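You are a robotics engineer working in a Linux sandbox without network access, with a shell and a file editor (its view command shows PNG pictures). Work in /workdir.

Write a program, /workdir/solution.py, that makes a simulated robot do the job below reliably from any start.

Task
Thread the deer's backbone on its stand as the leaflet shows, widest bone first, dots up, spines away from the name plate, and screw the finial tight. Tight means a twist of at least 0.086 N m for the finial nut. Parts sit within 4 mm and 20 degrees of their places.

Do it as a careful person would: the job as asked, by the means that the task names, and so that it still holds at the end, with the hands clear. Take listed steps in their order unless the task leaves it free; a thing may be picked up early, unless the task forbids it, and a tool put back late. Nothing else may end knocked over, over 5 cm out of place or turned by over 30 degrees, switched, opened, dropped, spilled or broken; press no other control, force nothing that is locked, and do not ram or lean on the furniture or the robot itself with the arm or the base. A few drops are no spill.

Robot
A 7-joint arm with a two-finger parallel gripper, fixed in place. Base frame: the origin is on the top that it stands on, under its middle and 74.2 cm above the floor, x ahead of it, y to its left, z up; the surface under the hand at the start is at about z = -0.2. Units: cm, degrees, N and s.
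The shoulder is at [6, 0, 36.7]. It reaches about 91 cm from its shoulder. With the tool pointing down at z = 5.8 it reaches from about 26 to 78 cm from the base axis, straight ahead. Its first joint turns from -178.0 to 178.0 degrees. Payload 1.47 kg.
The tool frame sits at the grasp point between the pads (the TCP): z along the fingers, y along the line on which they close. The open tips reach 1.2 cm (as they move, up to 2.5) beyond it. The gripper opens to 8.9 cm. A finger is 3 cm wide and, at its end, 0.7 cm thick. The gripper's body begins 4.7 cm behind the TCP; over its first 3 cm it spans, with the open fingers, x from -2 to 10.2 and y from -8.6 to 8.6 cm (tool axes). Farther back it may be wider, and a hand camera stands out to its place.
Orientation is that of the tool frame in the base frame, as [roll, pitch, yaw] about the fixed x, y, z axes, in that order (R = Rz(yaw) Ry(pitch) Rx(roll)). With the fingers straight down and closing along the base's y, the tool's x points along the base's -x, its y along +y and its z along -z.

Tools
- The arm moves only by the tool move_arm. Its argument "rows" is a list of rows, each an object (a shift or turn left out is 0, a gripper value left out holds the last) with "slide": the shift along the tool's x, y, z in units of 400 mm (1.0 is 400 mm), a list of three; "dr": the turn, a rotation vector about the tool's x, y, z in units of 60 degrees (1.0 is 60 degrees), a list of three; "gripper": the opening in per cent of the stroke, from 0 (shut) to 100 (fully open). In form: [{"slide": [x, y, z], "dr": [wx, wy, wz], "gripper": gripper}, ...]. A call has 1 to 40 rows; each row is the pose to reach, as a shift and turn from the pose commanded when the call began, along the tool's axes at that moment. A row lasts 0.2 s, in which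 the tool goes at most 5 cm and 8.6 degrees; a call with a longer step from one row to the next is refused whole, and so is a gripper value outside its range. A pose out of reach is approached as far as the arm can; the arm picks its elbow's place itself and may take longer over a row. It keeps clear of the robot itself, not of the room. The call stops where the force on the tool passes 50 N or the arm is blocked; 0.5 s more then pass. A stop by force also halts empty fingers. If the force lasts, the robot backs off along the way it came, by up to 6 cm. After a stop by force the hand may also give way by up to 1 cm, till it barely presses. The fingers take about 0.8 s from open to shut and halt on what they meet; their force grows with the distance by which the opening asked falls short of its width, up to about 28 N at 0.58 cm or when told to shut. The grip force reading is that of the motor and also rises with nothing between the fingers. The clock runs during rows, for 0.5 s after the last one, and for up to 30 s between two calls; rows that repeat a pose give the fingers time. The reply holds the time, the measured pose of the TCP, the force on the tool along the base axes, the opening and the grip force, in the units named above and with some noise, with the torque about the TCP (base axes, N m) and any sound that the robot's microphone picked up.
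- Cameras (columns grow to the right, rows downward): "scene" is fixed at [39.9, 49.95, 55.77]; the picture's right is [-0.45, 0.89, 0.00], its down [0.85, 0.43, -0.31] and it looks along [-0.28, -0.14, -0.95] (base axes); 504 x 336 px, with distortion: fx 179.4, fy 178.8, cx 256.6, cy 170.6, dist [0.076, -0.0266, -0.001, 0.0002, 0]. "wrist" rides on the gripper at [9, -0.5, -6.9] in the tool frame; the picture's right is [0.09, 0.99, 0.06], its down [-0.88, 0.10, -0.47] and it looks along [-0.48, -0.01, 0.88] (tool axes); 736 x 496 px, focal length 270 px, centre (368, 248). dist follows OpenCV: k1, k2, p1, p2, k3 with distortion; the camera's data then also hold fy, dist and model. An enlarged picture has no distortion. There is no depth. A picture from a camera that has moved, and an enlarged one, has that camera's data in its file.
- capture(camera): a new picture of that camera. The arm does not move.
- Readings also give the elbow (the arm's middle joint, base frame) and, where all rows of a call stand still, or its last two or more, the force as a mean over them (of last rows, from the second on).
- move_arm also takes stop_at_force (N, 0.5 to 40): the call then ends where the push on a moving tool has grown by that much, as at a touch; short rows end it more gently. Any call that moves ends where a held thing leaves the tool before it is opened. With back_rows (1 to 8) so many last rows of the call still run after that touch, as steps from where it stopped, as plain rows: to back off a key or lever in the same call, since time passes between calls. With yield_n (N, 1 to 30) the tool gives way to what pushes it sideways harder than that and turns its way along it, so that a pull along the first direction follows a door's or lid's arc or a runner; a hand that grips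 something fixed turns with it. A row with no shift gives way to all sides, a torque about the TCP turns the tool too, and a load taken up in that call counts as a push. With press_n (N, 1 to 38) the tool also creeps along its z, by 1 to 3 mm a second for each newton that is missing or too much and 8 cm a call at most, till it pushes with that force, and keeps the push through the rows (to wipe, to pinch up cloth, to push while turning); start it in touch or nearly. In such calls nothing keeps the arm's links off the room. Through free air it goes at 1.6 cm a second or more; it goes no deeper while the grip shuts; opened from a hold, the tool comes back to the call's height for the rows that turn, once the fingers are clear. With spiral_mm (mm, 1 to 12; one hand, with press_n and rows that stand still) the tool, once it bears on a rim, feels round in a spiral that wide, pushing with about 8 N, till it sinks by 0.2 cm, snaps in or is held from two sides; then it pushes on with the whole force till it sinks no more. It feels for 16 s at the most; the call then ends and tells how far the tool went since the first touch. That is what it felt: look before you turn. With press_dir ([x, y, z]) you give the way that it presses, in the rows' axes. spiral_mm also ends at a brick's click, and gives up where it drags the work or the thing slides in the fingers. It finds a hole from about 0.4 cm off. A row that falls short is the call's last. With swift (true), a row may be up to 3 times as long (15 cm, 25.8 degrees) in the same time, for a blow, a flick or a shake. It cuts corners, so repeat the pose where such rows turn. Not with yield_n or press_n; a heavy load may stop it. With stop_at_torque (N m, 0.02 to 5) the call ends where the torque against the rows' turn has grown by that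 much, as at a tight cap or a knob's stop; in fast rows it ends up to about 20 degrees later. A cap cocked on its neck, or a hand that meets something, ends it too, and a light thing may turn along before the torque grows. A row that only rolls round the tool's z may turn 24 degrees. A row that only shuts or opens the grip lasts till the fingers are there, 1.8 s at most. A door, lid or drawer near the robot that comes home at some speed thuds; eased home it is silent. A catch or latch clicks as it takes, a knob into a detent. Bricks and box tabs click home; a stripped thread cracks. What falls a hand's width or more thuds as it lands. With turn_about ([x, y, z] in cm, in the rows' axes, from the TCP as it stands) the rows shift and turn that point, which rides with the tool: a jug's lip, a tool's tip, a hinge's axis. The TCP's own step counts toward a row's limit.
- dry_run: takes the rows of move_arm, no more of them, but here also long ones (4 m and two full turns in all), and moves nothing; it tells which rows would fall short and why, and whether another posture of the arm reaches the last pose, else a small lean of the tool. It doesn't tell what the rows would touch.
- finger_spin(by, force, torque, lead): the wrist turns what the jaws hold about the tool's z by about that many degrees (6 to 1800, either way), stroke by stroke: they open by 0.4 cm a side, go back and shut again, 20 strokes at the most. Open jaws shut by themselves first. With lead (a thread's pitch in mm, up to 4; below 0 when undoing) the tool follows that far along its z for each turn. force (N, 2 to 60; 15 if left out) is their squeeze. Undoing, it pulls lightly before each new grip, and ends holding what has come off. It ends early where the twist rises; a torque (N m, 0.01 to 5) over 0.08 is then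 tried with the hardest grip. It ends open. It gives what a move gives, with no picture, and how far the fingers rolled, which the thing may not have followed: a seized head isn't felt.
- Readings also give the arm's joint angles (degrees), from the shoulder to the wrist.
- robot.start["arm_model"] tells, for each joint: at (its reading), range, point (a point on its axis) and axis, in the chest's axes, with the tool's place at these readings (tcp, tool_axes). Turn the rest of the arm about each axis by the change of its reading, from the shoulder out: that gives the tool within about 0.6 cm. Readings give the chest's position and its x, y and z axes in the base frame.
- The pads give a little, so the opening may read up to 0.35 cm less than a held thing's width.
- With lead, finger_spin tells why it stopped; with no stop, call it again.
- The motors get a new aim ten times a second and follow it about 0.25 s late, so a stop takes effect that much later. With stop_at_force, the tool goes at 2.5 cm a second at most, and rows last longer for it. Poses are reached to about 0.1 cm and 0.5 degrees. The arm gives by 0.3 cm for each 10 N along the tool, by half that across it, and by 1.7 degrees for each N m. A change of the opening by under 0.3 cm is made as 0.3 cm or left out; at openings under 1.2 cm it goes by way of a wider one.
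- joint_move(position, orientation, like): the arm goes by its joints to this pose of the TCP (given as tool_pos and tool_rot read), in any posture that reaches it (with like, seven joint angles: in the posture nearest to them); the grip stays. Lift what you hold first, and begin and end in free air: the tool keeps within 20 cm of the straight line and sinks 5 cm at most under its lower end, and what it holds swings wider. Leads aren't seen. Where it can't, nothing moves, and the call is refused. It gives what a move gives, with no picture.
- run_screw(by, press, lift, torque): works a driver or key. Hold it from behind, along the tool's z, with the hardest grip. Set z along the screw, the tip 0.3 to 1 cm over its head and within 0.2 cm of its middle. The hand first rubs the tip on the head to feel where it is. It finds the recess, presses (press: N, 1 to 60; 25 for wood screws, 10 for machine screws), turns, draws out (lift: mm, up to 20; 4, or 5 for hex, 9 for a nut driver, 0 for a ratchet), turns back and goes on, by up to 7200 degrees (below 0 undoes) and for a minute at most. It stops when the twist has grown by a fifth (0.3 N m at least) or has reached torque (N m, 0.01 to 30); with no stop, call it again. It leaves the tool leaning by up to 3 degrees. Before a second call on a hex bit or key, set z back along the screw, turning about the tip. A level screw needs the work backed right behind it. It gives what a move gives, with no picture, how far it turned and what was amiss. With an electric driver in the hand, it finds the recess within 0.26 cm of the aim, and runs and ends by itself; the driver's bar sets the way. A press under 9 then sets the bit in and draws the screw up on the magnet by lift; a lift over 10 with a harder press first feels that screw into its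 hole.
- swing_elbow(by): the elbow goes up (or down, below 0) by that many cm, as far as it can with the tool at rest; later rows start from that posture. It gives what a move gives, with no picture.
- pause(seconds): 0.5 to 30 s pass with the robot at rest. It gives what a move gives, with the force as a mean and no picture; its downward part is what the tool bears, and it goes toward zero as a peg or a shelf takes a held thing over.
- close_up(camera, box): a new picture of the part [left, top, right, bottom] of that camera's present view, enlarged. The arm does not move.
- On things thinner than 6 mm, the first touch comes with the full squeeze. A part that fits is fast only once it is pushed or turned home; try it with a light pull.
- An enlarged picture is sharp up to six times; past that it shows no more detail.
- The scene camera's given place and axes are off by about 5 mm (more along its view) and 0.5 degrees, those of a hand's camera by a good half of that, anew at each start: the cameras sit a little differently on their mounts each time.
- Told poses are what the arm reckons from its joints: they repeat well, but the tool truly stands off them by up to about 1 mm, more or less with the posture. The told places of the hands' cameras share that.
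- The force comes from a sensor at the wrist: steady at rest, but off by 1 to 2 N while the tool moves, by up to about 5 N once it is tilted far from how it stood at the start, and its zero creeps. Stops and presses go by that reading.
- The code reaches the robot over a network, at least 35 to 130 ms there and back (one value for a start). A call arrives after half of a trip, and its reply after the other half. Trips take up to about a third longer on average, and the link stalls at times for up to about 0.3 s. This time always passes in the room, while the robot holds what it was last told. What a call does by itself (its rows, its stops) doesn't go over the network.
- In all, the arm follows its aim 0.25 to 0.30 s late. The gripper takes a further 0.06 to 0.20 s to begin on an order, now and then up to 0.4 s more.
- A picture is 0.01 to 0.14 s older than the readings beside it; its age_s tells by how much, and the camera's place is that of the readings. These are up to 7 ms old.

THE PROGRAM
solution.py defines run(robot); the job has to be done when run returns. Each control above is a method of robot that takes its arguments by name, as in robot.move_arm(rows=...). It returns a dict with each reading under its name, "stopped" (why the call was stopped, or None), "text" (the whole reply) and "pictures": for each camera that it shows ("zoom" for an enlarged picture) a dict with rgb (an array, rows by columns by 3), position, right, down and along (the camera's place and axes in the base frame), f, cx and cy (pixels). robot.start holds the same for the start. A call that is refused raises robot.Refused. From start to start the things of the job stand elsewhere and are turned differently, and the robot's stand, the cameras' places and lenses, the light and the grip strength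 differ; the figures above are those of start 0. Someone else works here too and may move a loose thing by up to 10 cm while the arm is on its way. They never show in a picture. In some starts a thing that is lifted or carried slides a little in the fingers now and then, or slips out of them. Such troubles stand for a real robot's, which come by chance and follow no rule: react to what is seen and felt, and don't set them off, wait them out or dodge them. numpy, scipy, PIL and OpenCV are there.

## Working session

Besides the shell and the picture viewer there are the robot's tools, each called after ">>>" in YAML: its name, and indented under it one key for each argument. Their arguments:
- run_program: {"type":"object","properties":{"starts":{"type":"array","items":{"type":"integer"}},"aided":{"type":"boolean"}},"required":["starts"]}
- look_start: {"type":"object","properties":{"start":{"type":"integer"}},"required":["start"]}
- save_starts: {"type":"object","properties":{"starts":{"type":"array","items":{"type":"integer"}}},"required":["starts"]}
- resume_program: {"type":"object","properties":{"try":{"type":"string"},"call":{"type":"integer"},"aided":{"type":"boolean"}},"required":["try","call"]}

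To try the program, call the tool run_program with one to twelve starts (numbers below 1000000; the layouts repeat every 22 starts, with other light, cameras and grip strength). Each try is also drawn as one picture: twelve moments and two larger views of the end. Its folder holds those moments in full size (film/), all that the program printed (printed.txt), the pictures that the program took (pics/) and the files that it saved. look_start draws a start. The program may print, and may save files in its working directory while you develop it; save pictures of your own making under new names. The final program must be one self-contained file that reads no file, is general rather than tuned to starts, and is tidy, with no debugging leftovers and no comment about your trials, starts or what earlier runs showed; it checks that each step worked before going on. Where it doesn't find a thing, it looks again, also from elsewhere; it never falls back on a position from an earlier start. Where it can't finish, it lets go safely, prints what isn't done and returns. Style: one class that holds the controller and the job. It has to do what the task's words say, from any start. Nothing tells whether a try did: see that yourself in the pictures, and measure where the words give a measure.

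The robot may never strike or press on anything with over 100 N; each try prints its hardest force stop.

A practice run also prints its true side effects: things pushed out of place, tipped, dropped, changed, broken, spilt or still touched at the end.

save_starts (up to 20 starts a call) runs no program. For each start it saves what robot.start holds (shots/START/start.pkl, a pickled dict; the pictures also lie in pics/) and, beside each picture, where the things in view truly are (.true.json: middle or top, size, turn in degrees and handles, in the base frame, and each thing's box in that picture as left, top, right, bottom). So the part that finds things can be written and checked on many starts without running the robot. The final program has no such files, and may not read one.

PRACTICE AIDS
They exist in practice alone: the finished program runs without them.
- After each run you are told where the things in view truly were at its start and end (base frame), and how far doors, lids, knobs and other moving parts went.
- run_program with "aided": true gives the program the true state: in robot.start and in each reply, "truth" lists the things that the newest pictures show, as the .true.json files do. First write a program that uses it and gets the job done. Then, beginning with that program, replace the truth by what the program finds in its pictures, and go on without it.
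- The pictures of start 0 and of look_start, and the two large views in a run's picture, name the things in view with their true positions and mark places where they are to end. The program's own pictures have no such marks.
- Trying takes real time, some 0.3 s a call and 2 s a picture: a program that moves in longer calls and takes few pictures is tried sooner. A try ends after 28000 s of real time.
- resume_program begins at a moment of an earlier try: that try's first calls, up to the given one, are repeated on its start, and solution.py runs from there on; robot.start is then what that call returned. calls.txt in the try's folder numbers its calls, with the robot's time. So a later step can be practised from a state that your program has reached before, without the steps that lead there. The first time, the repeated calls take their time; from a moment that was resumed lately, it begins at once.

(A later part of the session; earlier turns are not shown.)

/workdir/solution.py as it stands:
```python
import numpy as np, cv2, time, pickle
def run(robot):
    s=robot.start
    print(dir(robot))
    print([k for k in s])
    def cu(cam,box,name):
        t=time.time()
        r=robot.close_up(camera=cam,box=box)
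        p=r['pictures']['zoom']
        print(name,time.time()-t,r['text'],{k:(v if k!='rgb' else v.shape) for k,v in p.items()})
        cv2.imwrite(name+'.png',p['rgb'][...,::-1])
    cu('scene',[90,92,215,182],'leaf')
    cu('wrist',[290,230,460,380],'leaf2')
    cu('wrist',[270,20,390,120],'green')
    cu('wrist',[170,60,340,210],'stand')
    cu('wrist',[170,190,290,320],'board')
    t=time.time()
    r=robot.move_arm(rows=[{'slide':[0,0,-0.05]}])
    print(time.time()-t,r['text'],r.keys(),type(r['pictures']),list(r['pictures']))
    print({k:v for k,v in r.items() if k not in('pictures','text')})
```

```bash
cd /workdir; ls -R runs/004_start1; cut -c1-700 runs/004_start1/printed.txt | head -70; cat runs/004_start1/calls.txt
```

```text
runs/004_start1:
board.png
calls.txt
film
film.png
green.png
leaf.png
leaf2.png
pics
printed.txt
solution.py
stand.png

runs/004_start1/film:
00_0s.png
01_0s.png
02_0s.png
03_0s.png
04_0s.png
05_0s.png
06_1s.png
07_1s.png
08_1s.png
09_1s.png
10_1s.png
11_1s.png

runs/004_start1/pics:
000_scene.json
000_scene.png
000_wrist.json
000_wrist.png
001_zoom.json
001_zoom.png
002_zoom.json
002_zoom.png
003_zoom.json
003_zoom.png
004_zoom.json
004_zoom.png
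005_zoom.json
005_zoom.png
['Refused', '__class__', '__copy__', '__deepcopy__', '__delattr__', '__dict__', '__dir__', '__doc__', '__eq__', '__firstlineno__', '__format__', '__ge__', '__getattr__', '__getattribute__', '__getstate__', '__gt__', '__hash__', '__init__', '__init_subclass__', '__le__', '__lt__', '__module__', '__ne__', '__new__', '__reduce__', '__reduce_ex__', '__repr__', '__setattr__', '__sizeof__', '__static_attributes__', '__str__', '__subclasshook__', '__weakref__', '_answer', '_n', 'start']
['stopped', 'text', 'clock', 'tool_pos', 'tool_rot', 'contact_force', 'torque', 'grip_width', 'grip_force', 'joint angles', 'elbow', 'chest position', 'chest axes', 'truth', 'pictures', 'arm_model']
leaf 0.4263432025909424 3.71 times; it has an f, cx and cy of its own {'position': array([ 40.2 , -64.83,  55.38]), 'right': array([ 0.6613, -0.7501,  0.    ]), 'down': array([-0.5074, -0.4473, -0.7366]), 'along': array([ 0.5525,  0.4871, -0.6764]), 'f': 714.1, 'cx': 623.7, 'cy': 301.7, 'age_s': 0.098, 'rgb': (332, 504, 3)}
leaf2 0.4884061813354492 3.31 times; it has an f, cx and cy of its own {'position': array([38.14,  2.13, 37.03]), 'right': array([-0.0549,  0.9959, -0.0709]), 'down': array([0.8615, 0.0832, 0.5009]), 'along': array([ 0.5048, -0.0335, -0.8626]), 'f': 939.4, 'cx': 344.9, 'cy': 59.5, 'age_s': 0.037, 'rgb': (496, 736, 3)}
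green 0.48446178436279297 4.96 times; it has an f, cx and cy of its own {'position': array([38.14,  2.14, 37.03]), 'right': array([-0.055 ,  0.9959, -0.0709]), 'down': array([0.8615, 0.0834, 0.501 ]), 'along': array([ 0.5049, -0.0335, -0.8626]), 'f': 1409.1, 'cx': 556.5, 'cy': 1130.9, 'age_s': 0.04, 'rgb': (496, 736, 3)}
stand 0.4712862968444824 3.31 times; it has an f, cx and cy of its own {'position': array([38.14,  2.13, 37.03]), 'right': array([-0.0551,  0.9959, -0.0711]), 'down': array([0.8615, 0.0835, 0.5009]), 'along': array([ 0.5049, -0.0336, -0.8626]), 'f': 939.4, 'cx': 741.7, 'cy': 621.7, 'age_s': 0.03, 'rgb': (496, 736, 3)}
board 0.44566798210144043 3.82 times; it has an f, cx and cy of its own {'position': array([38.14,  2.13, 37.03]), 'right': array([-0.0552,  0.9959, -0.0712]), 'down': array([0.8615, 0.0836, 0.5009]), 'along': array([ 0.5048, -0.0336, -0.8626]), 'f': 1083.9, 'cx': 894.5, 'cy': 221.3, 'age_s': 0.043, 'rgb': (496, 736, 3)}
0.44389891624450684 clock: 1.1
tool_pos: [46.48, 2.11, 32.66]
tool_rot: [179.9, 0.1, 179.8]
contact_force: [-0.3, 0.0, 0.6]
torque: [-0.02, -0.05, -0.01]
grip_width: 8.88
grip_force: 0.1
joint angles: [-91.5, 48.0, 112.2, 126.5, -44.3, 80.0, -140.5]
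elbow: [10.31, -20.61, 57.81]
joints allow a turn about the tool's z of: [350.0, -50.0]
chest position: [-0.0, 0.0, 36.68]
chest axes: [[1.0, 0.0, 0.0], [0.0, 1.0, 0.0], [0.0, 0.0, 1.0]] dict_keys(['stopped', 'text', 'clock', 'tool_pos', 'tool_rot', 'contact_force', 'torque', 'grip_width', 'grip_force', 'joint angles', 'elbow', "joints allow a turn about the tool's z of", 'chest position', 'chest axes', 'truth', 'pictures']) <class 'dict'> []
{'stopped': None, 'clock': 1.1, 'tool_pos': [46.48, 2.11, 32.66], 'tool_rot': [179.9, 0.1, 179.8], 'contact_force': [-0.3, 0.0, 0.6], 'torque': [-0.02, -0.05, -0.01], 'grip_width': 8.88, 'grip_force': 0.1, 'joint angles': [-91.5, 48.0, 112.2, 126.5, -44.3, 80.0, -140.5], 'elbow': [10.31, -20.61, 57.81], "joints allow a turn about the tool's z of": [350.0, -50.0], 'chest position': [-0.0, 0.0, 36.68], 'chest axes': [[1.0, 0.0, 0.0], [0.0, 1.0, 0.0], [0.0, 0.0, 1.0]], 'truth': [{'name': 'red-dotted vertebra', 'centre': [51.3, -34.2, 0.1], 'size': [10.7, 6.2, 1.8], 'yaw': 99.0, 'tilt': 0, 'foot_top_z': [-0.8, 1.0]}, {'name': 'felt disc', 'centre': [56.2, -17.1, 1.1], 'size': [2.9, 2.9, 0.5], 'y
1 0.0 s close_up
2 0.1 s close_up
3 0.2 s close_up
4 0.3 s close_up
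5 0.3 s close_up
6 1.1 s move_arm
```

```bash
cd /workdir; cat > tile.py <<'E'
import sys,cv2,numpy as np
# tile.py out cols width files...
out,cols,w=sys.argv[1],int(sys.argv[2]),int(sys.argv[3]); fs=sys.argv[4:]
ims=[]
for f in fs:
    im=cv2.imread(f)
    if not ims: h=int(w*im.shape[0]/im.shape[1])
    im=cv2.resize(im,(w,h),interpolation=cv2.INTER_AREA)
    cv2.putText(im,f.split('/')[-1][:-4],(4,16),0,0.5,(0,255,255),1); ims.append(im)
while len(ims)%cols: ims.append(ims[0]*0)
cv2.imwrite(out,np.vstack([np.hstack(ims[i:i+cols]) for i in range(0,len(ims),cols)]))
E
cd runs/004_start1; python3 ../../tile.py ../../v/a.png 2 736 leaf.png leaf2.png green.png stand.png board.png
```

```text
(no output)
```

View /workdir/v/a.png

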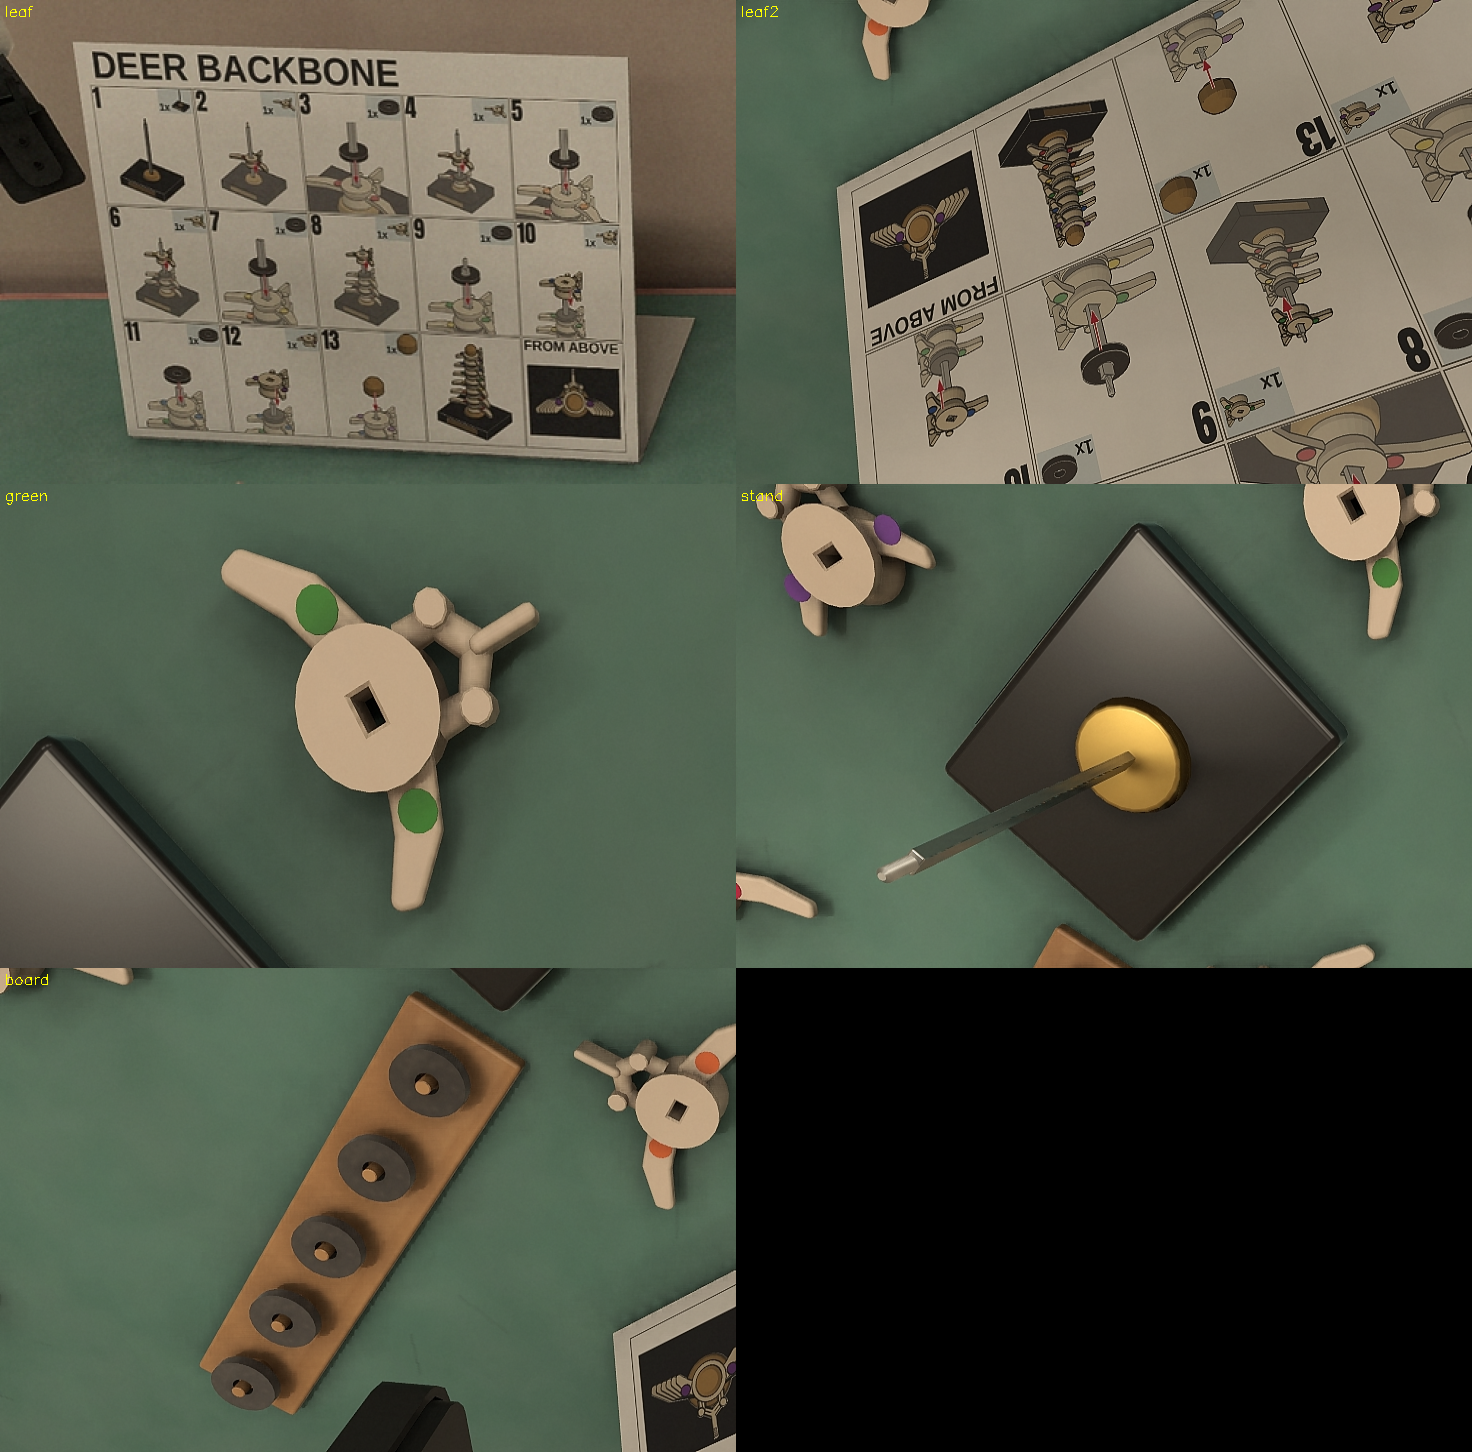

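```bash
cd /workdir; cat > xlib.py <<'E'
import numpy as np, cv2, time, pickle
from scipy.spatial.transform import Rotation as Rot
np.set_printoptions(precision=3,suppress=True,linewidth=200)
def unit(v): v=np.asarray(v,float); return v/np.linalg.norm(v)
def tool(az,tilt=0.0):
    """az: heading (deg) of -x_tool; tilt>0: fingers lean toward that heading (camera goes... )"""
    a=np.radians(az); f=np.array([np.cos(a),np.sin(a),0]); t=np.radians(tilt)
    z=f*np.sin(t)+np.array([0,0,-np.cos(t)]); x=-f*np.cos(t)+np.array([0,0,-np.sin(t)])
    return np.column_stack([x,np.cross(z,x),z])
class X:
    def __init__(s,robot):
        s.r=robot; s.take(robot.start); s.truth=robot.start.get('truth')
        w=robot.capture(camera='wrist')['pictures']['wrist']; s.f=w['f']
        s.cp=s.R.T@(w['position']-s.p); s.cR=s.R.T@np.column_stack([w['right'],w['down'],w['along']])
        s.scene=robot.start['pictures'].get('scene') or robot.capture(camera='scene')['pictures']['scene']
        s.log={}
    def take(s,r):
        s.last=r; s.p=np.array(r['tool_pos']); s.R=Rot.from_euler('xyz',r['tool_rot'],degrees=True).as_matrix(); return r
    def T(s,n): return [t for t in s.truth if n in t['name']]
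    def go(s,p=None,R=None,g=None,step=4.0,hold=0,**kw):
        p=s.p if p is None else np.asarray(p,float); R=s.R if R is None else R
        d=s.R.T@(p-s.p); w=Rot.from_matrix(s.R.T@R).as_rotvec(degrees=True)
        n=int(max(1,np.ceil(np.linalg.norm(d)/step),np.ceil(np.linalg.norm(w)/8)))
        rows=[dict(slide=list(d*k/n/40),dr=list(w*k/n/60)) for k in list(range(1,n+1))+[n]*hold]
        if g is not None:
            for r in rows: r['gripper']=g
        r=s.take(s.r.move_arm(rows=rows,**kw))
        print('go',p,'err',s.p-p,'rot %.2f'%np.degrees(Rot.from_matrix(s.R.T@R).magnitude()),r['stopped'],'F',r['contact_force'],'w',r['grip_width'],r['grip_force'],'q',r['joint angles'],'t',r['clock'])
        return r
    def zoom(s,name,pt,half,cam='wrist'):
        if cam=='wrist':
            c=s.p+s.R@s.cp; A=s.R@s.cR; v=A.T@(np.asarray(pt)-c); f=s.f; W,H=736,496; u=np.array([368,248])+f*v[:2]/v[2]
        else:
            k=s.scene; A=np.column_stack([k['right'],k['down'],k['along']]); v=A.T@(np.asarray(pt)-k['position']); f=k['f']; W,H=504,336
            u=np.array([k['cx'],k['cy']])+f*v[:2]/v[2]
        h=min(f*half/v[2],H/2); wd=h*W/H
        u=np.clip(u,[wd,h],[W-wd,H-h])
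        r=s.r.close_up(camera=cam,box=[float(x) for x in(u[0]-wd,u[1]-h,u[0]+wd,u[1]+h)])
        return s.save(name,r['pictures']['zoom'])
    def cap(s,name,cam='wrist'):
        return s.save(name,s.r.capture(camera=cam)['pictures'][cam])
    def save(s,name,p):
        cv2.imwrite(name+'.png',p['rgb'][...,::-1]); s.log[name]=dict({k:v for k,v in p.items() if k!='rgb'},tp=s.p,tR=s.R); pickle.dump(s.log,open('log.pkl','wb')); return p
    def lookat(s,pt,az,tilt,dist):
        R=tool(az,tilt); s.go(np.asarray(pt)-R@s.cR[:,2]*dist-R@s.cp,R)
E
cat xlib.py > solution.py; cat >> solution.py <<'E'
def run(robot):
    x=X(robot)
    st=np.array(x.T('stand')[0]['centre']); red=np.array(x.T('red')[0]['centre']); nut=np.array(x.T('nut')[0]['centre']); discs=[np.array(d['centre']) for d in x.T('felt')]
    sc=x.scene['position']
    # gripper seen from the scene camera
    x.go([50,-30,35],tool(0))
    for az in (0,-45,-90,-135):
        x.go([58,-42,33],tool(az)); x.zoom(f'grip{-az}',x.p+[0,0,9],14,'scene')
    x.go(g=0,hold=5); x.zoom('gripshut',x.p+[0,0,9],14,'scene'); x.cap('shut')
    x.go(g=35,hold=5); x.cap('g35')
    x.go(g=100,hold=5)
    x.go([55,-40,22],tool(-45))
    for i,(az,d) in enumerate([(-45,16),(-90,16),(0,16)]):
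        x.lookat(red,az,0,d); x.zoom(f'red{i}',red,4.5)
    x.lookat(red+[0,0,0],9,25,22); x.zoom('red3',red,3.5)
    x.go(x.p+[0,0,20])
    x.lookat(nut+[0,0,12],-30,20,17)
    x.lookat(nut,-30,20,17); x.zoom('nut0',nut,2.2); x.zoom('disc0',discs[4],2.5)
    x.lookat(nut+[0,0,2],-20,40,20); x.zoom('nut1',nut,2.2); x.zoom('disc1',discs[4],2.5); x.cap('low')
    x.go(x.p+[0,0,25],tool(0))
    tip=np.array([st[0],st[1],16.6])
    x.lookat(tip+[0,0,2],0,0,15); x.zoom('tip0',tip,2.5); x.cap('tipw0')
    x.lookat(tip+[0,0,2],45,10,15); x.zoom('tip1',tip,2.5); x.cap('tipw1')
    x.lookat(tip+[0,0,0],45,35,17); x.zoom('tip2',tip-[0,0,1],2.5); x.cap('tipw2'); x.zoom('base2',st*[1,1,0],7)
E
```

```text
(no output)
```

>>> run_program:
  starts: [23]
  aided: true

```text
start 23: the program ran to its end; ended at 45 s after 45 calls; force stops 0; side effects: none; picture: runs/005_start23/film.png
truly, at the start (base frame, cm): red-dotted vertebra middle [51.3, -34.2, 0.1], turned 99.0 degrees; felt disc middle [56.2, -17.1, 1.1], turned -34.0 degrees; orange-dotted vertebra middle [56.0, -9.0, 0.1], turned 153.0 degrees; felt disc middle [60.4, -19.9, 1.1], turned -34.0 degrees; yellow-dotted vertebra middle [21.2, 20.0, 0.1], turned -60.0 degrees; felt disc middle [64.5, -22.8, 1.1], turned -34.0 degrees; green-dotted vertebra middle [36.2, -3.8, 0.1], turned 31.0 degrees; felt disc middle [68.7, -25.6, 1.1], turned -34.0 degrees; blue-dotted vertebra middle [18.0, -7.8, 0.1], turned 85.0 degrees; felt disc middle [72.8, -28.4, 1.1], turned -34.0 degrees; purple-dotted vertebra middle [38.5, -23.7, 0.1], turned 118.0 degrees; finial nut middle [70.1, -41.9, 0.3], turned 134.0 degrees; backbone stand middle [45.4, -13.0, 7.9], turned -45.0 degrees; disc board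 middle [64.5, -22.8, 0.4], turned -34.0 degrees
truly, at the end (base frame, cm): red-dotted vertebra middle [51.3, -34.2, 0.1], turned 99.0 degrees; felt disc middle [56.2, -17.1, 1.1], turned -34.0 degrees; orange-dotted vertebra middle [56.0, -9.0, 0.1], turned 153.0 degrees; felt disc middle [60.4, -19.9, 1.1], turned -34.0 degrees; yellow-dotted vertebra middle [21.2, 20.0, 0.1], turned -60.0 degrees; felt disc middle [64.5, -22.8, 1.1], turned -34.0 degrees; green-dotted vertebra middle [36.2, -3.8, 0.1], turned 31.0 degrees; felt disc middle [68.7, -25.6, 1.1], turned -34.0 degrees; blue-dotted vertebra middle [18.0, -7.8, 0.1], turned 85.0 degrees; felt disc middle [72.8, -28.4, 1.1], turned -34.0 degrees; purple-dotted vertebra middle [38.5, -23.7, 0.1], turned 118.0 degrees; finial nut middle [70.1, -41.9, 0.3], turned 134.0 degrees; backbone stand middle [45.4, -13.0, 7.9], turned -45.0 degrees; disc board middle [64.5, -22.8, 0.4], turned -34.0 degrees; backbone leaflet middle [64.2, 10.6, 12.2], turned -53.0 degrees
0.1 q [-11.7, 75.2, -104.5, 47.9, 88.5, 110.5, 175.3] t 9.2
go [ 57.94 -41.89  33.  ] err [-0.01 -0.01 -0.02] rot 0.40 None F [0.0, -0.1, 0.1] w 0.0 18.4 q [-11.7, 75.2, -104.5, 48.0, 88.4, 110.5, 175.7] t 12.0
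go [ 57.93 -41.9   32.98] err [ 0.04  0.11 -0.03] rot 0.00 None F [-0.2, -0.3, 0.0] w 3.08 0.0 q [-11.5, 75.2, -104.5, 48.1, 88.4, 110.5, 175.7] t 14.7
go [ 57.97 -41.79  32.95] err [-0.01  0.    0.  ] rot 0.00 None F [-0.2, -0.2, 0.0] w 8.88 0.0 q [-11.5, 75.2, -104.5, 48.2, 88.4, 110.5, 175.7] t 17.4
go [ 55. -40.  22.] err [ 0.04 -0.12  0.01] rot 0.51 None F [-0.2, -0.2, 0.1] w 8.88 0.1 q [4.1, 87.2, -102.2, 76.8, 90.2, 102.2, 151.8] t 18.8
go [ 50.381 -33.992   6.452] err [-0.111  0.002 -0.002] rot 0.33 None F [-0.1, 0.0, 0.0] w 8.88 0.1 q [21.4, 97.6, -87.8, 100.5, 97.9, 89.2, 146.1] t 20.4
go [ 50.797 -33.404   6.452] err [-0.167 -0.116 -0.022] rot 15.60 None F [0.0, -0.2, 0.1] w 8.88 0.1 q [20.9, 89.2, -81.5, 100.0, 90.6, 81.7, 175.4] t 22.2
go [ 50.504 -34.703   6.452] err [ 0.056 -0.087  0.018] rot 0.30 None F [0.0, -0.1, 0.3] w 8.88 0.1 q [19.0, 89.5, -81.6, 98.4, 90.5, 81.5, 100.5] t 25.0
go [ 42.852 -36.067   8.461] err [0.008 0.077 0.039] rot 0.20 None F [0.0, 0.0, 0.4] w 8.88 0.1 q [16.9, 79.1, -78.2, 122.7, 110.1, 85.2, 62.5] t 26.8
go [ 42.86 -35.99  28.5 ] err [ 0.01 -0.02 -0.03] rot 0.20 None F [0.0, 0.2, 0.1] w 8.88 0.0 q [21.0, 68.3, -102.6, 119.1, 88.8, 98.0, 72.2] t 28.8
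go [ 66.602 -40.465  18.56 ] err [ 0.038 -0.065  0.02 ] rot 0.19 None F [-0.5, -0.5, 0.3] w 8.88 0.1 q [7.7, 86.0, -89.6, 73.6, 98.0, 74.4, 142.7] t 30.8
go [ 66.602 -40.465   6.56 ] err [0.008 0.075 0.03 ] rot 0.30 None F [-0.3, 0.0, 0.0] w 8.88 0.1 q [6.2, 94.6, -81.6, 70.8, 104.3, 64.7, 141.2] t 32.3
go [ 61.872 -39.454   7.645] err [-0.002  0.014 -0.035] rot 0.08 None F [-0.2, -0.1, 0.0] w 8.88 0.0 q [18.8, 90.7, -74.3, 99.0, 133.8, 59.6, 102.7] t 33.9
go [ 61.87 -39.44  32.61] err [0.13 0.03 0.02] rot 0.17 None F [-0.3, -0.1, -0.1] w 8.88 0.1 q [-16.2, 71.9, -94.4, 33.7, 83.1, 107.4, 128.4] t 37.2
go [ 45.186 -13.499  24.139] err [-0.216 -0.181  0.061] rot 0.33 None F [-0.2, -0.1, 0.1] w 8.88 0.1 q [58.7, 89.6, -109.2, 129.2, 77.2, 104.4, 107.5] t 40.5
go [ 44.924 -14.182  24.018] err [-0.064  0.022 -0.058] rot 0.41 None F [0.0, -0.2, 0.1] w 8.88 0.0 q [57.3, 82.0, -107.6, 133.2, 81.0, 102.6, 58.3] t 42.6
go [ 42.053 -17.062  21.677] err [0.057 0.022 0.003] rot 0.20 None F [0.0, -0.1, 0.2] w 8.88 0.0 q [43.0, 69.0, -100.6, 140.0, 90.0, 108.1, 39.4] t 44.4
```

```bash
cd /workdir/runs/005_start23; head -6 printed.txt; python3 ../../tile.py ../../v/a.png 3 504 grip0.png grip45.png grip90.png grip135.png gripshut.png shut.png g35.png low.png tipw2.png;  python3 ../../tile.py ../../v/b.png 3 600 red0.png red2.png red3.png nut0.png nut1.png disc0.png disc1.png tip0.png tip1.png tip2.png base2.png tipw0.png
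```

```text
go [ 50. -30.  35.] err [ 0.02 -0.05 -0.03] rot 0.10 None F [-0.1, 0.0, 0.3] w 8.88 0.0 q [-48.7, 11.7, 15.9, 99.2, -3.4, 69.6, 148.1] t 1.7
go [ 58. -42.  33.] err [0.03 0.09 0.03] rot 0.14 None F [0.2, 0.0, 0.5] w 8.88 0.0 q [-44.4, 45.2, 11.3, 51.5, -7.9, 84.1, 144.4] t 3.2
go [ 58. -42.  33.] err [-0.09 -0.15 -0.03] rot 0.22 None F [0.1, 0.0, 0.1] w 8.88 0.1 q [-21.9, 48.8, -36.6, 51.4, 26.8, 86.3, 175.2] t 6.0
go [ 58. -42.  33.] err [-0.04  0.03 -0.03] rot 33.00 None F [0.0, 0.0, 0.2] w 8.88 0.0 q [-12.0, 75.3, -104.7, 47.6, 88.8, 110.6, 175.3] t 7.5
go [ 58. -42.  33.] err [-0.06  0.11  0.  ] rot 77.90 None F [-0.2, 0.0, 0.1] w 8.88 0.1 q [-11.7, 75.2, -104.5, 47.9, 88.5, 110.5, 175.3] t 9.2
go [ 57.94 -41.89  33.  ] err [-0.01 -0.01 -0.02] rot 0.40 None F [0.0, -0.1, 0.1] w 0.0 18.4 q [-11.7, 75.2, -104.5, 48.0, 88.4, 110.5, 175.7] t 12.0
```

View /workdir/v/a.png

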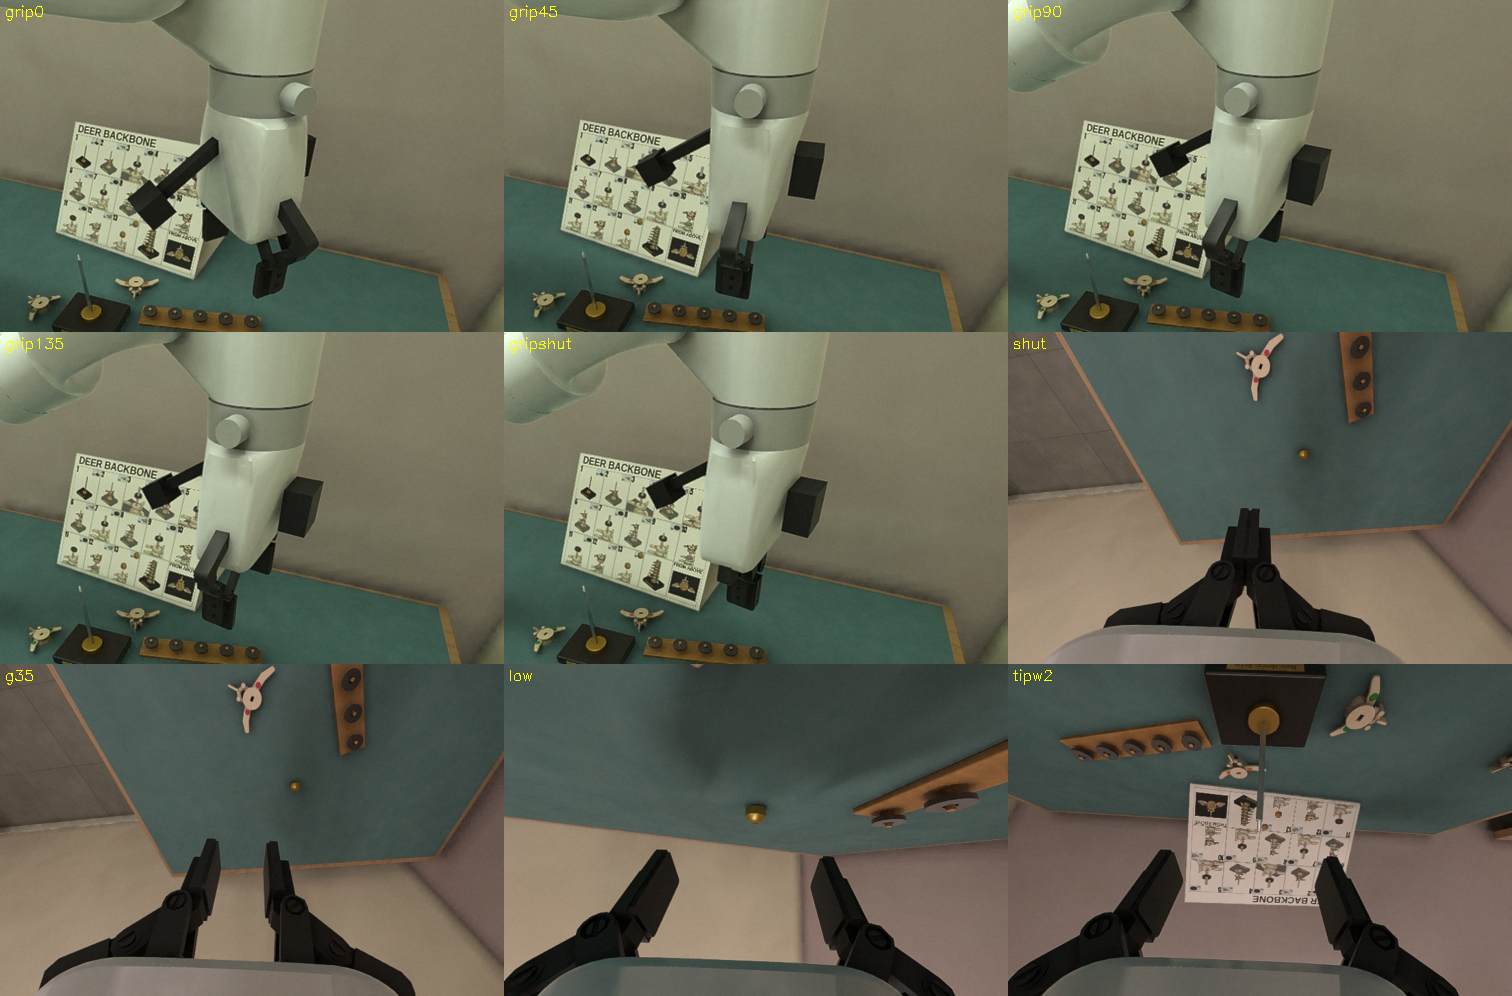

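View /workdir/v/b.png

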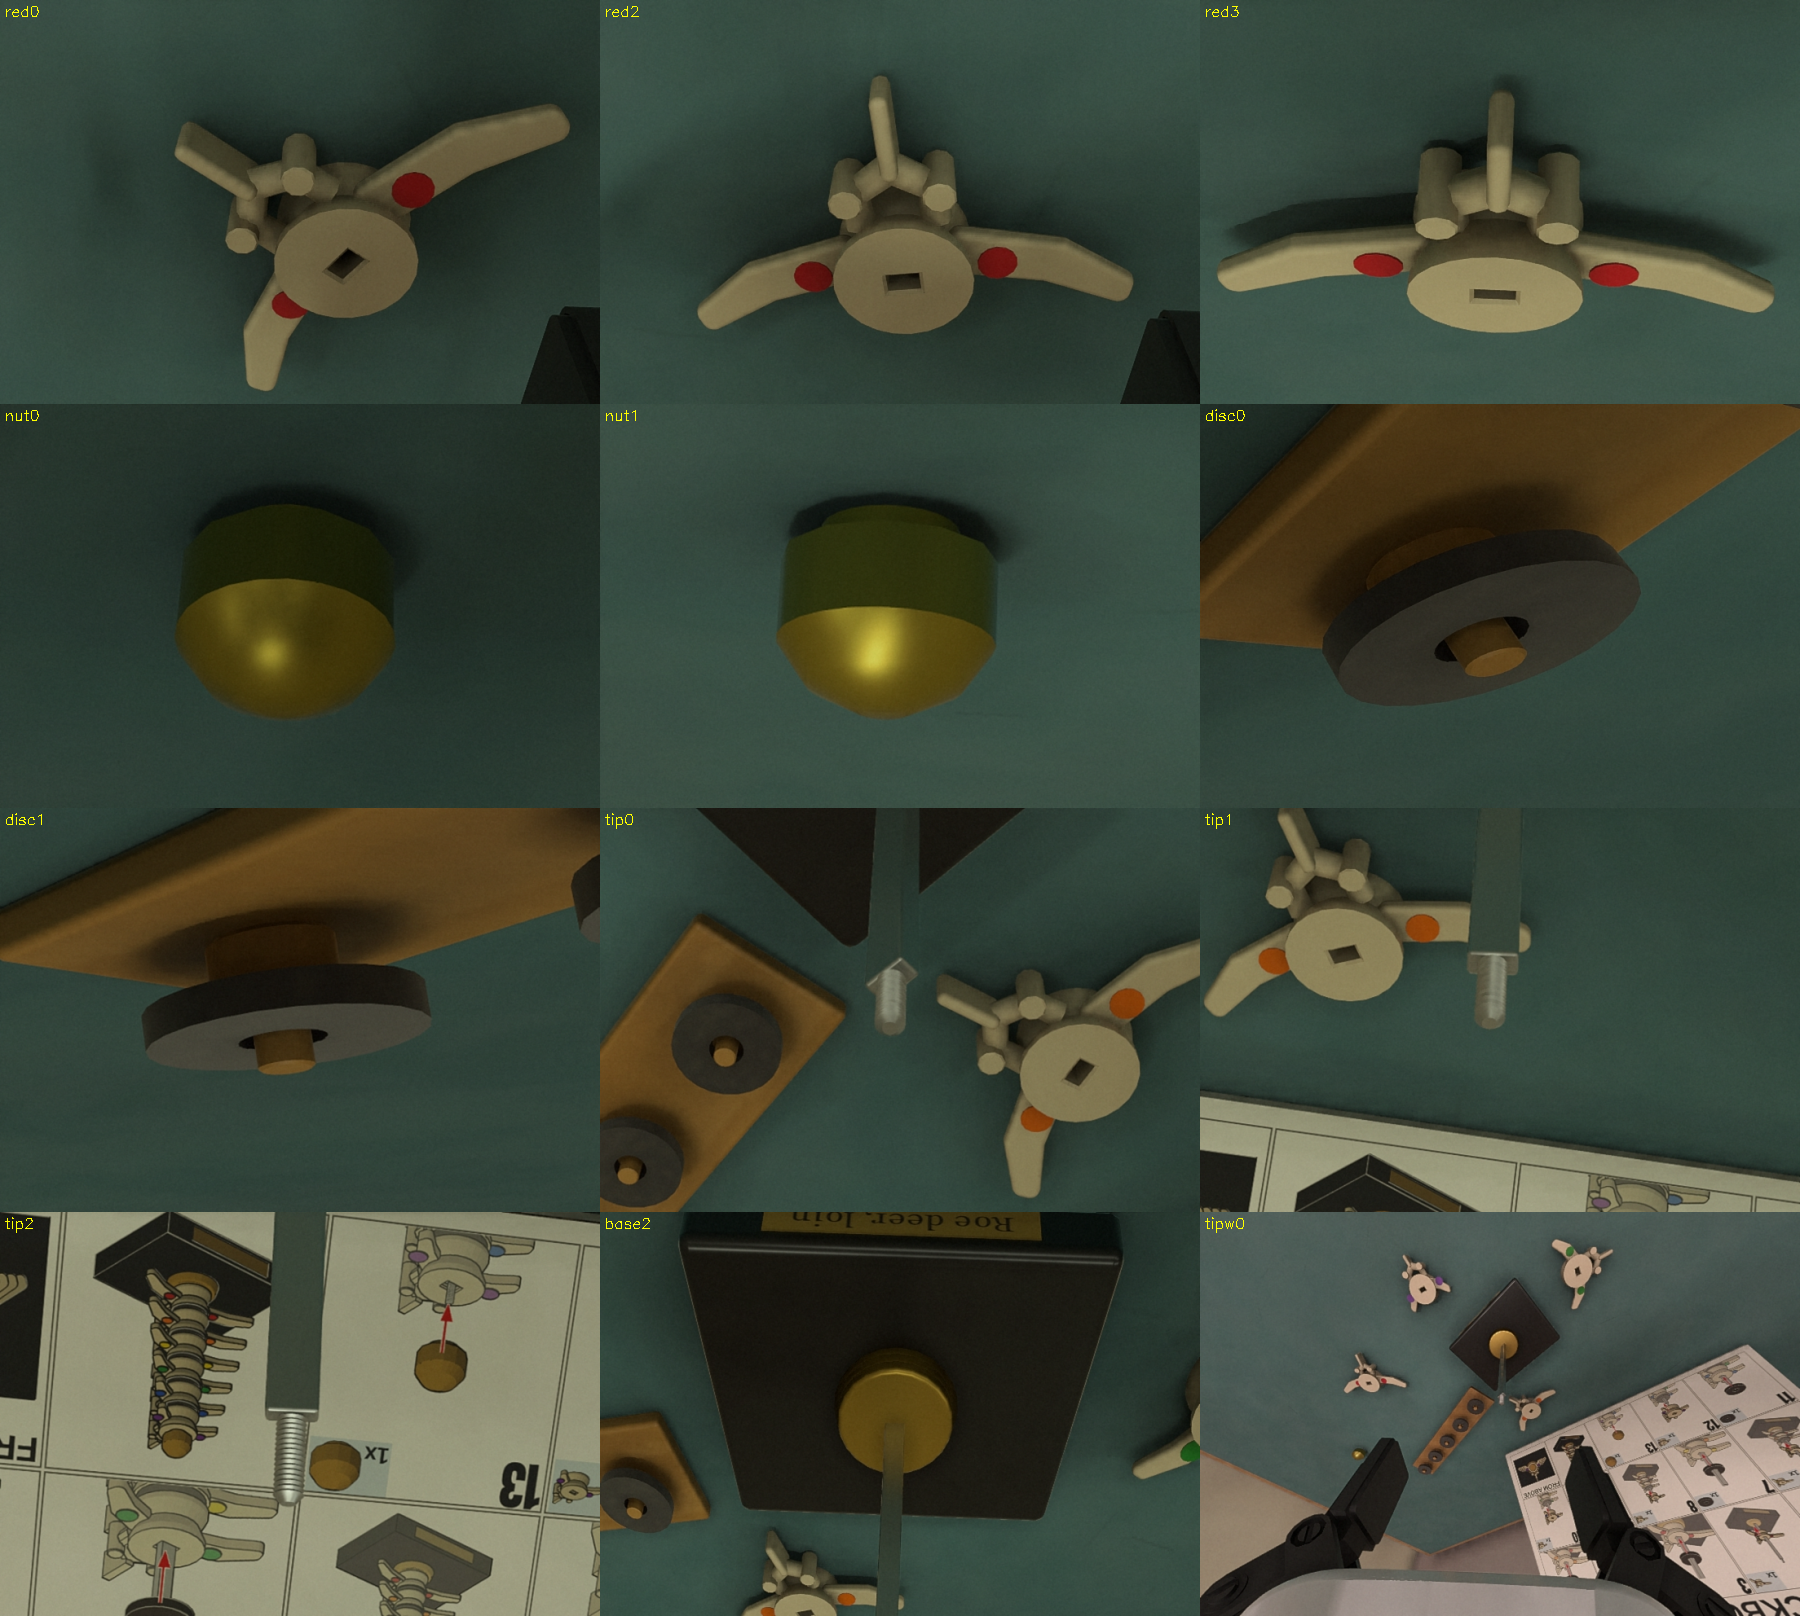

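```bash
cd /workdir; cat >> xlib.py <<'E'
def rotm(v): return cv2.Rodrigues(np.asarray(v,float))[0]
def rotv(R): return Rot.from_matrix(R).as_rotvec()
class Kin:
    def __init__(s,start):
        m=start['arm_model']; C=np.array(start['chest axes']).T; c=np.array(start['chest position'])
        s.at=np.array(m['at']); s.rng=np.array(m['range']); s.pt=np.array(m['point'])@C.T+c; s.ax=np.array(m['axis'])@C.T
        s.ax/=np.linalg.norm(s.ax,axis=1)[:,None]
        s.tcp=C@m['tcp']+c; s.R0=C@np.array(m['tool_axes']).T
    def fk(s,q):
        R=np.eye(3); t=np.zeros(3); P=[];A=[]
        for p,a,d in zip(s.pt,s.ax,np.radians(q-s.at)):
            P.append(R@p+t); A.append(R@a); J=rotm(a*d); t=t+R@(p-J@p); R=R@J
        return R@s.tcp+t,R@s.R0,np.array(P),np.array(A)
    def ik(s,p,R):
        w=p-R[:,2]*24.7; az=np.degrees(np.arctan2(w[1],w[0]-6))
        q=np.array([az,20,0,110,0,50,0.]); R1=s.fk(q)[1]; D=R1.T@R
        q[6]=np.clip(np.degrees(np.arctan2(D[1,0]-D[0,1],D[0,0]+D[1,1])),-165,165)
        W=np.array([1,1,.1,1,1,1,1])
        for i in range(60):
            t,Rt,P,A=s.fk(q); e=np.r_[(p-t)/30,rotv(R@Rt.T)]
            if np.abs(e).max()<1e-4: return q
            J=np.vstack([np.cross(A,t-P).T/30,A.T])*W
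            d=np.degrees(W*(J.T@np.linalg.solve(J@J.T+1e-4*np.eye(6),e))); q=q+d*min(1,20/np.abs(d).max())
            lim=(q<s.rng[:,0]+3)|(q>s.rng[:,1]-3); W=np.where(lim,.01,W); q=np.clip(q,s.rng[:,0]+3,s.rng[:,1]-3)
        return None
def jm(x,p,R):
    if not hasattr(x,'k'): x.k=Kin(x.r.start)
    p=np.asarray(p,float); q=x.k.ik(p,R)
    if q is None: print('no ik',p); return False
    t0=time.time(); c0=x.last['clock']
    try: r=x.take(x.r.joint_move(position=p.tolist(),orientation=Rot.from_matrix(R).as_euler('xyz',degrees=True).tolist(),like=q.tolist()))
    except x.r.Refused as e: print('refused',p,q,e); return False
    print('jm',p,'err',x.p-p,'rot %.2f'%np.degrees(np.linalg.norm(rotv(x.R.T@R))),r['stopped'],'q',q.round(1),'dq',(np.array(r['joint angles'])-q).round(1),'sim %.1f real %.1f'%(r['clock']-c0,time.time()-t0)); return True
def jlook(x,pt,az,tilt,dist):
    R=tool(az,tilt); return jm(x,np.asarray(pt)-R@x.cR[:,2]*dist-R@x.cp,R)
E
cat xlib.py > solution.py; cat >> solution.py <<'E'
def run(robot):
    x=X(robot); T0=time.time()
    st=np.array(x.T('stand')[0]['centre']); red=np.array(x.T('red')[0]['centre']); nut=np.array(x.T('nut')[0]['centre']); discs=[np.array(d['centre']) for d in x.T('felt')]
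    sc=x.scene['position']
    jm(x,[50,-30,35],tool(0))
    # side and front views of the gripper
    p=np.array([55,-45,34.]); v=unit(p-sc); 
    az=np.degrees(np.arctan2(v[1],v[0]))
    for n,a in (('s',az+90),('f',az),('b',az+180)):
        R=tool(a); ax=unit(np.cross([0,0,1],v)); R=rotm(ax*np.radians(25))@R
        if jm(x,p+R[:,2]*7,R): x.zoom('grip'+n,p,13,'scene')
        x.go(g=5,hold=5); x.zoom('gripc'+n,p,13,'scene'); x.go(g=100,hold=5)
    x.go(g=20,hold=5)
    jm(x,[50,-34,25],tool(150))
    for i,(az,t,d) in enumerate([(189,-30,17),(189,-30,26),(99,-30,17),(9,-30,17),(9,0,17),(99,0,17),(189,0,17),(99,35,22),(189,35,22)]):
        if jlook(x,red+[0,0,1],az,t,d): x.zoom(f'red{i}',red,4.5 if t<30 else 3)
    x.go(x.p+[0,0,20])
    jlook(x,nut+[0,0,15],150,-30,18)
    jlook(x,nut,150,-30,18); x.zoom('nut0',nut,2.2)
    jlook(x,discs[3],150,-30,18); x.zoom('disc0',discs[3],2.2)
    for n in ('purple','green','yellow'):
        c=np.array(x.T(n)[0]['centre'])
        x.go([*x.p[:2],30]); a=np.degrees(np.arctan2(c[1],c[0]-6))
        jlook(x,c+[0,0,20],a+40,-30,19); jlook(x,c+[0,0,1],a+40,-30,19); x.zoom(n,c,4.5)
    x.go([*x.p[:2],30]); jlook(x,[20,0,0],20,-45,50); x.cap('ped0')
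    jlook(x,[10,20,0],70,-45,50); x.cap('ped1');jlook(x,[20,0,0],20,-45,50)
    jlook(x,[10,-20,0],-30,-45,50); x.cap('ped2')
    tip=np.array([st[0],st[1],16.6])
    for i,(az,t,d) in enumerate([(45,-30,17),(45,-15,17),(45,0,17),(135,-15,17),(135,15,17),(45,30,18)]):
        if jlook(x,tip,az,t,d): x.zoom(f'tip{i}',tip,2.5); x.zoom(f'base{i}',st*[1,1,0]+[0,0,1],7.5)
    print('real',time.time()-T0)
E
```

```text
(no output)
```

>>> run_program:
  starts: [23]
  aided: true

```text
start 23: the program ran to its end; ended at 113 s after 77 calls; force stops 0; side effects: none; picture: runs/006_start23/film.png
truly, at the start (base frame, cm): red-dotted vertebra middle [51.3, -34.2, 0.1], turned 99.0 degrees; felt disc middle [56.2, -17.1, 1.1], turned -34.0 degrees; orange-dotted vertebra middle [56.0, -9.0, 0.1], turned 153.0 degrees; felt disc middle [60.4, -19.9, 1.1], turned -34.0 degrees; yellow-dotted vertebra middle [21.2, 20.0, 0.1], turned -60.0 degrees; felt disc middle [64.5, -22.8, 1.1], turned -34.0 degrees; green-dotted vertebra middle [36.2, -3.8, 0.1], turned 31.0 degrees; felt disc middle [68.7, -25.6, 1.1], turned -34.0 degrees; blue-dotted vertebra middle [18.0, -7.8, 0.1], turned 85.0 degrees; felt disc middle [72.8, -28.4, 1.1], turned -34.0 degrees; purple-dotted vertebra middle [38.5, -23.7, 0.1], turned 118.0 degrees; finial nut middle [70.1, -41.9, 0.3], turned 134.0 degrees; backbone stand middle [45.4, -13.0, 7.9], turned -45.0 degrees; disc board middle [64.5, -22.8, 0.4], turned -34.0 degrees
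truly, at the end (base frame, cm): red-dotted vertebra middle [51.3, -34.2, 0.1], turned 99.0 degrees; felt disc middle [56.2, -17.1, 1.1], turned -34.0 degrees; orange-dotted vertebra middle [56.0, -9.0, 0.1], turned 153.0 degrees; felt disc middle [60.4, -19.9, 1.1], turned -34.0 degrees; yellow-dotted vertebra middle [21.2, 20.0, 0.1], turned -60.0 degrees; felt disc middle [64.5, -22.8, 1.1], turned -34.0 degrees; green-dotted vertebra middle [36.2, -3.8, 0.1], turned 31.0 degrees; felt disc middle [68.7, -25.6, 1.1], turned -34.0 degrees; blue-dotted vertebra middle [18.0, -7.8, 0.1], turned 85.0 degrees; felt disc middle [72.8, -28.4, 1.1], turned -34.0 degrees; purple-dotted vertebra middle [38.5, -23.7, 0.1], turned 118.0 degrees; finial nut middle [70.1, -41.9, 0.3], turned 134.0 degrees; backbone stand middle [45.4, -13.0, 7.9], turned -45.0 degrees; disc board middle [64.5, -22.8, 0.4], turned -34.0 degrees; backbone leaflet middle [64.2, 10.6, 12.2], turned -53.0 degrees
4] rot 0.34 None q [  3.1  19.2  -0.1 135.3 -18.   53.4 164.5] dq [ 1.6  0.3 -1.6 -0.2  0.8  0.1 -0.6] sim 1.4 real 0.8
go [38.33 -3.04 30.  ] err [-0.17  0.07  0.04] rot 0.22 None F [0.0, 0.0, 0.0] w 1.75 0.1 q [5.6, -4.8, -0.9, 126.6, -13.6, 85.5, 156.2] t 74.1
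jm [21.606 22.213 28.984] err [-0.076  0.037 -0.034] rot 0.26 None q [ 66.3 -13.8  -0.1 137.4 -13.   83.9 158. ] dq [-2.2 -0.   2.4  0.2  0.3 -0.3 -0. ] sim 2.0 real 1.3
jm [21.606 22.213  9.984] err [-0.036 -0.013 -0.094] rot 0.07 None q [ 64.3  12.6  -0.1 146.1 -18.3  49.7 166.8] dq [-3.2  0.2  3.1 -0.  -0.8  0.1  0.8] sim 1.6 real 0.9
go [21.57 22.2  30.  ] err [ 0.04 -0.05  0.06] rot 0.22 None F [-0.2, -0.5, -0.1] w 1.75 0.1 q [64.2, -14.9, 1.9, 136.5, -12.5, 85.4, 157.2] t 79.8
jm [29.091  2.654 38.604] err [-0.021 -0.044  0.056] rot 0.22 None q [  8.6  -9.7   3.9 120.7  -5.3 113.6 172. ] dq [-0.4 -0.2  0.3  0.1  0.  -0.1 -0.1] sim 1.9 real 1.3
jm [13.81  28.67  38.604] err [-0.02   0.04   0.026] rot 0.23 None q [  12.5    6.8   63.2  106.5   -0.4  115.2 -172. ] dq [ 3.8 -0.9 -4.3  0.   0.5 -0.1 -1. ] sim 7.7 real 4.0
jm [29.091  2.654 38.604] err [0.019 0.026 0.046] rot 0.20 None q [  8.6  -9.7   3.9 120.7  -5.3 113.6 172. ] dq [-1.4 -0.   1.3 -0.   0.  -0.1 -0.2] sim 7.7 real 4.2
jm [ 17.877 -25.258  38.604] err [-0.017 -0.072 -0.014] rot 0.34 None q [-50.5  -4.4  -0.  115.6 -15.5 111.1 159.4] dq [ 3.8  0.2 -4.  -0.1 -0.   0.1  0.1] sim 2.2 real 1.5
jm [ 47.446 -11.67   23.494] err [-0.006 -0.1   -0.014] rot 0.14 None q [ -4.3  13.8  -0.1 116.1 -23.5  72.2 142.2] dq [ 0.3  0.  -0.6 -0.   0.2 -0.2 -0.2] sim 2.8 real 1.4
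jm [ 46.127 -12.989  23.877] err [-0.027 -0.001  0.023] rot 0.16 None q [-11.9   3.6  -0.1 127.4 -14.8  58.2 131.8] dq [ 2.5  0.  -2.5 -0.1  0.1  0.2 -0.2] sim 2.3 real 1.0
jm [ 44.783 -14.333  23.764] err [ 0.067 -0.077  0.006] rot 0.28 None q [-20.3  -3.4   0.  136.7   0.   46.8 114.7] dq [ 6.6 -0.1 -6.6  0.1 -0.5 -0.4  0.3] sim 1.4 real 0.7
jm [ 45.389 -12.273  23.877] err [ 0.031  0.023 -0.017] rot 0.22 None q [-15.2 -10.7  -0.1 148.6 -15.   29.9  41.9] dq [ 1.6  0.1 -1.4 -0.1 -0.9  0.1  0.8] sim 2.9 real 1.4
jm [ 48.011 -14.895  23.163] err [ 0.059 -0.005 -0.033] rot 0.10 None q [-22.3  12.5   0.  116.1   6.3  65.4  19.4] dq [ 0.5  0.1 -0.5 -0.   0.2 -0.  -0. ] sim 1.8 real 0.9
jm [ 41.738 -17.382  22.527] err [-0.008  0.012  0.013] rot 0.22 None q [-38.7  -5.1   0.2 144.2  43.5  46.3  64.3] dq [-2.  -0.1  2.   0.   0.3  0.  -0.1] sim 2.1 real 1.0
real 82.00040483474731
```

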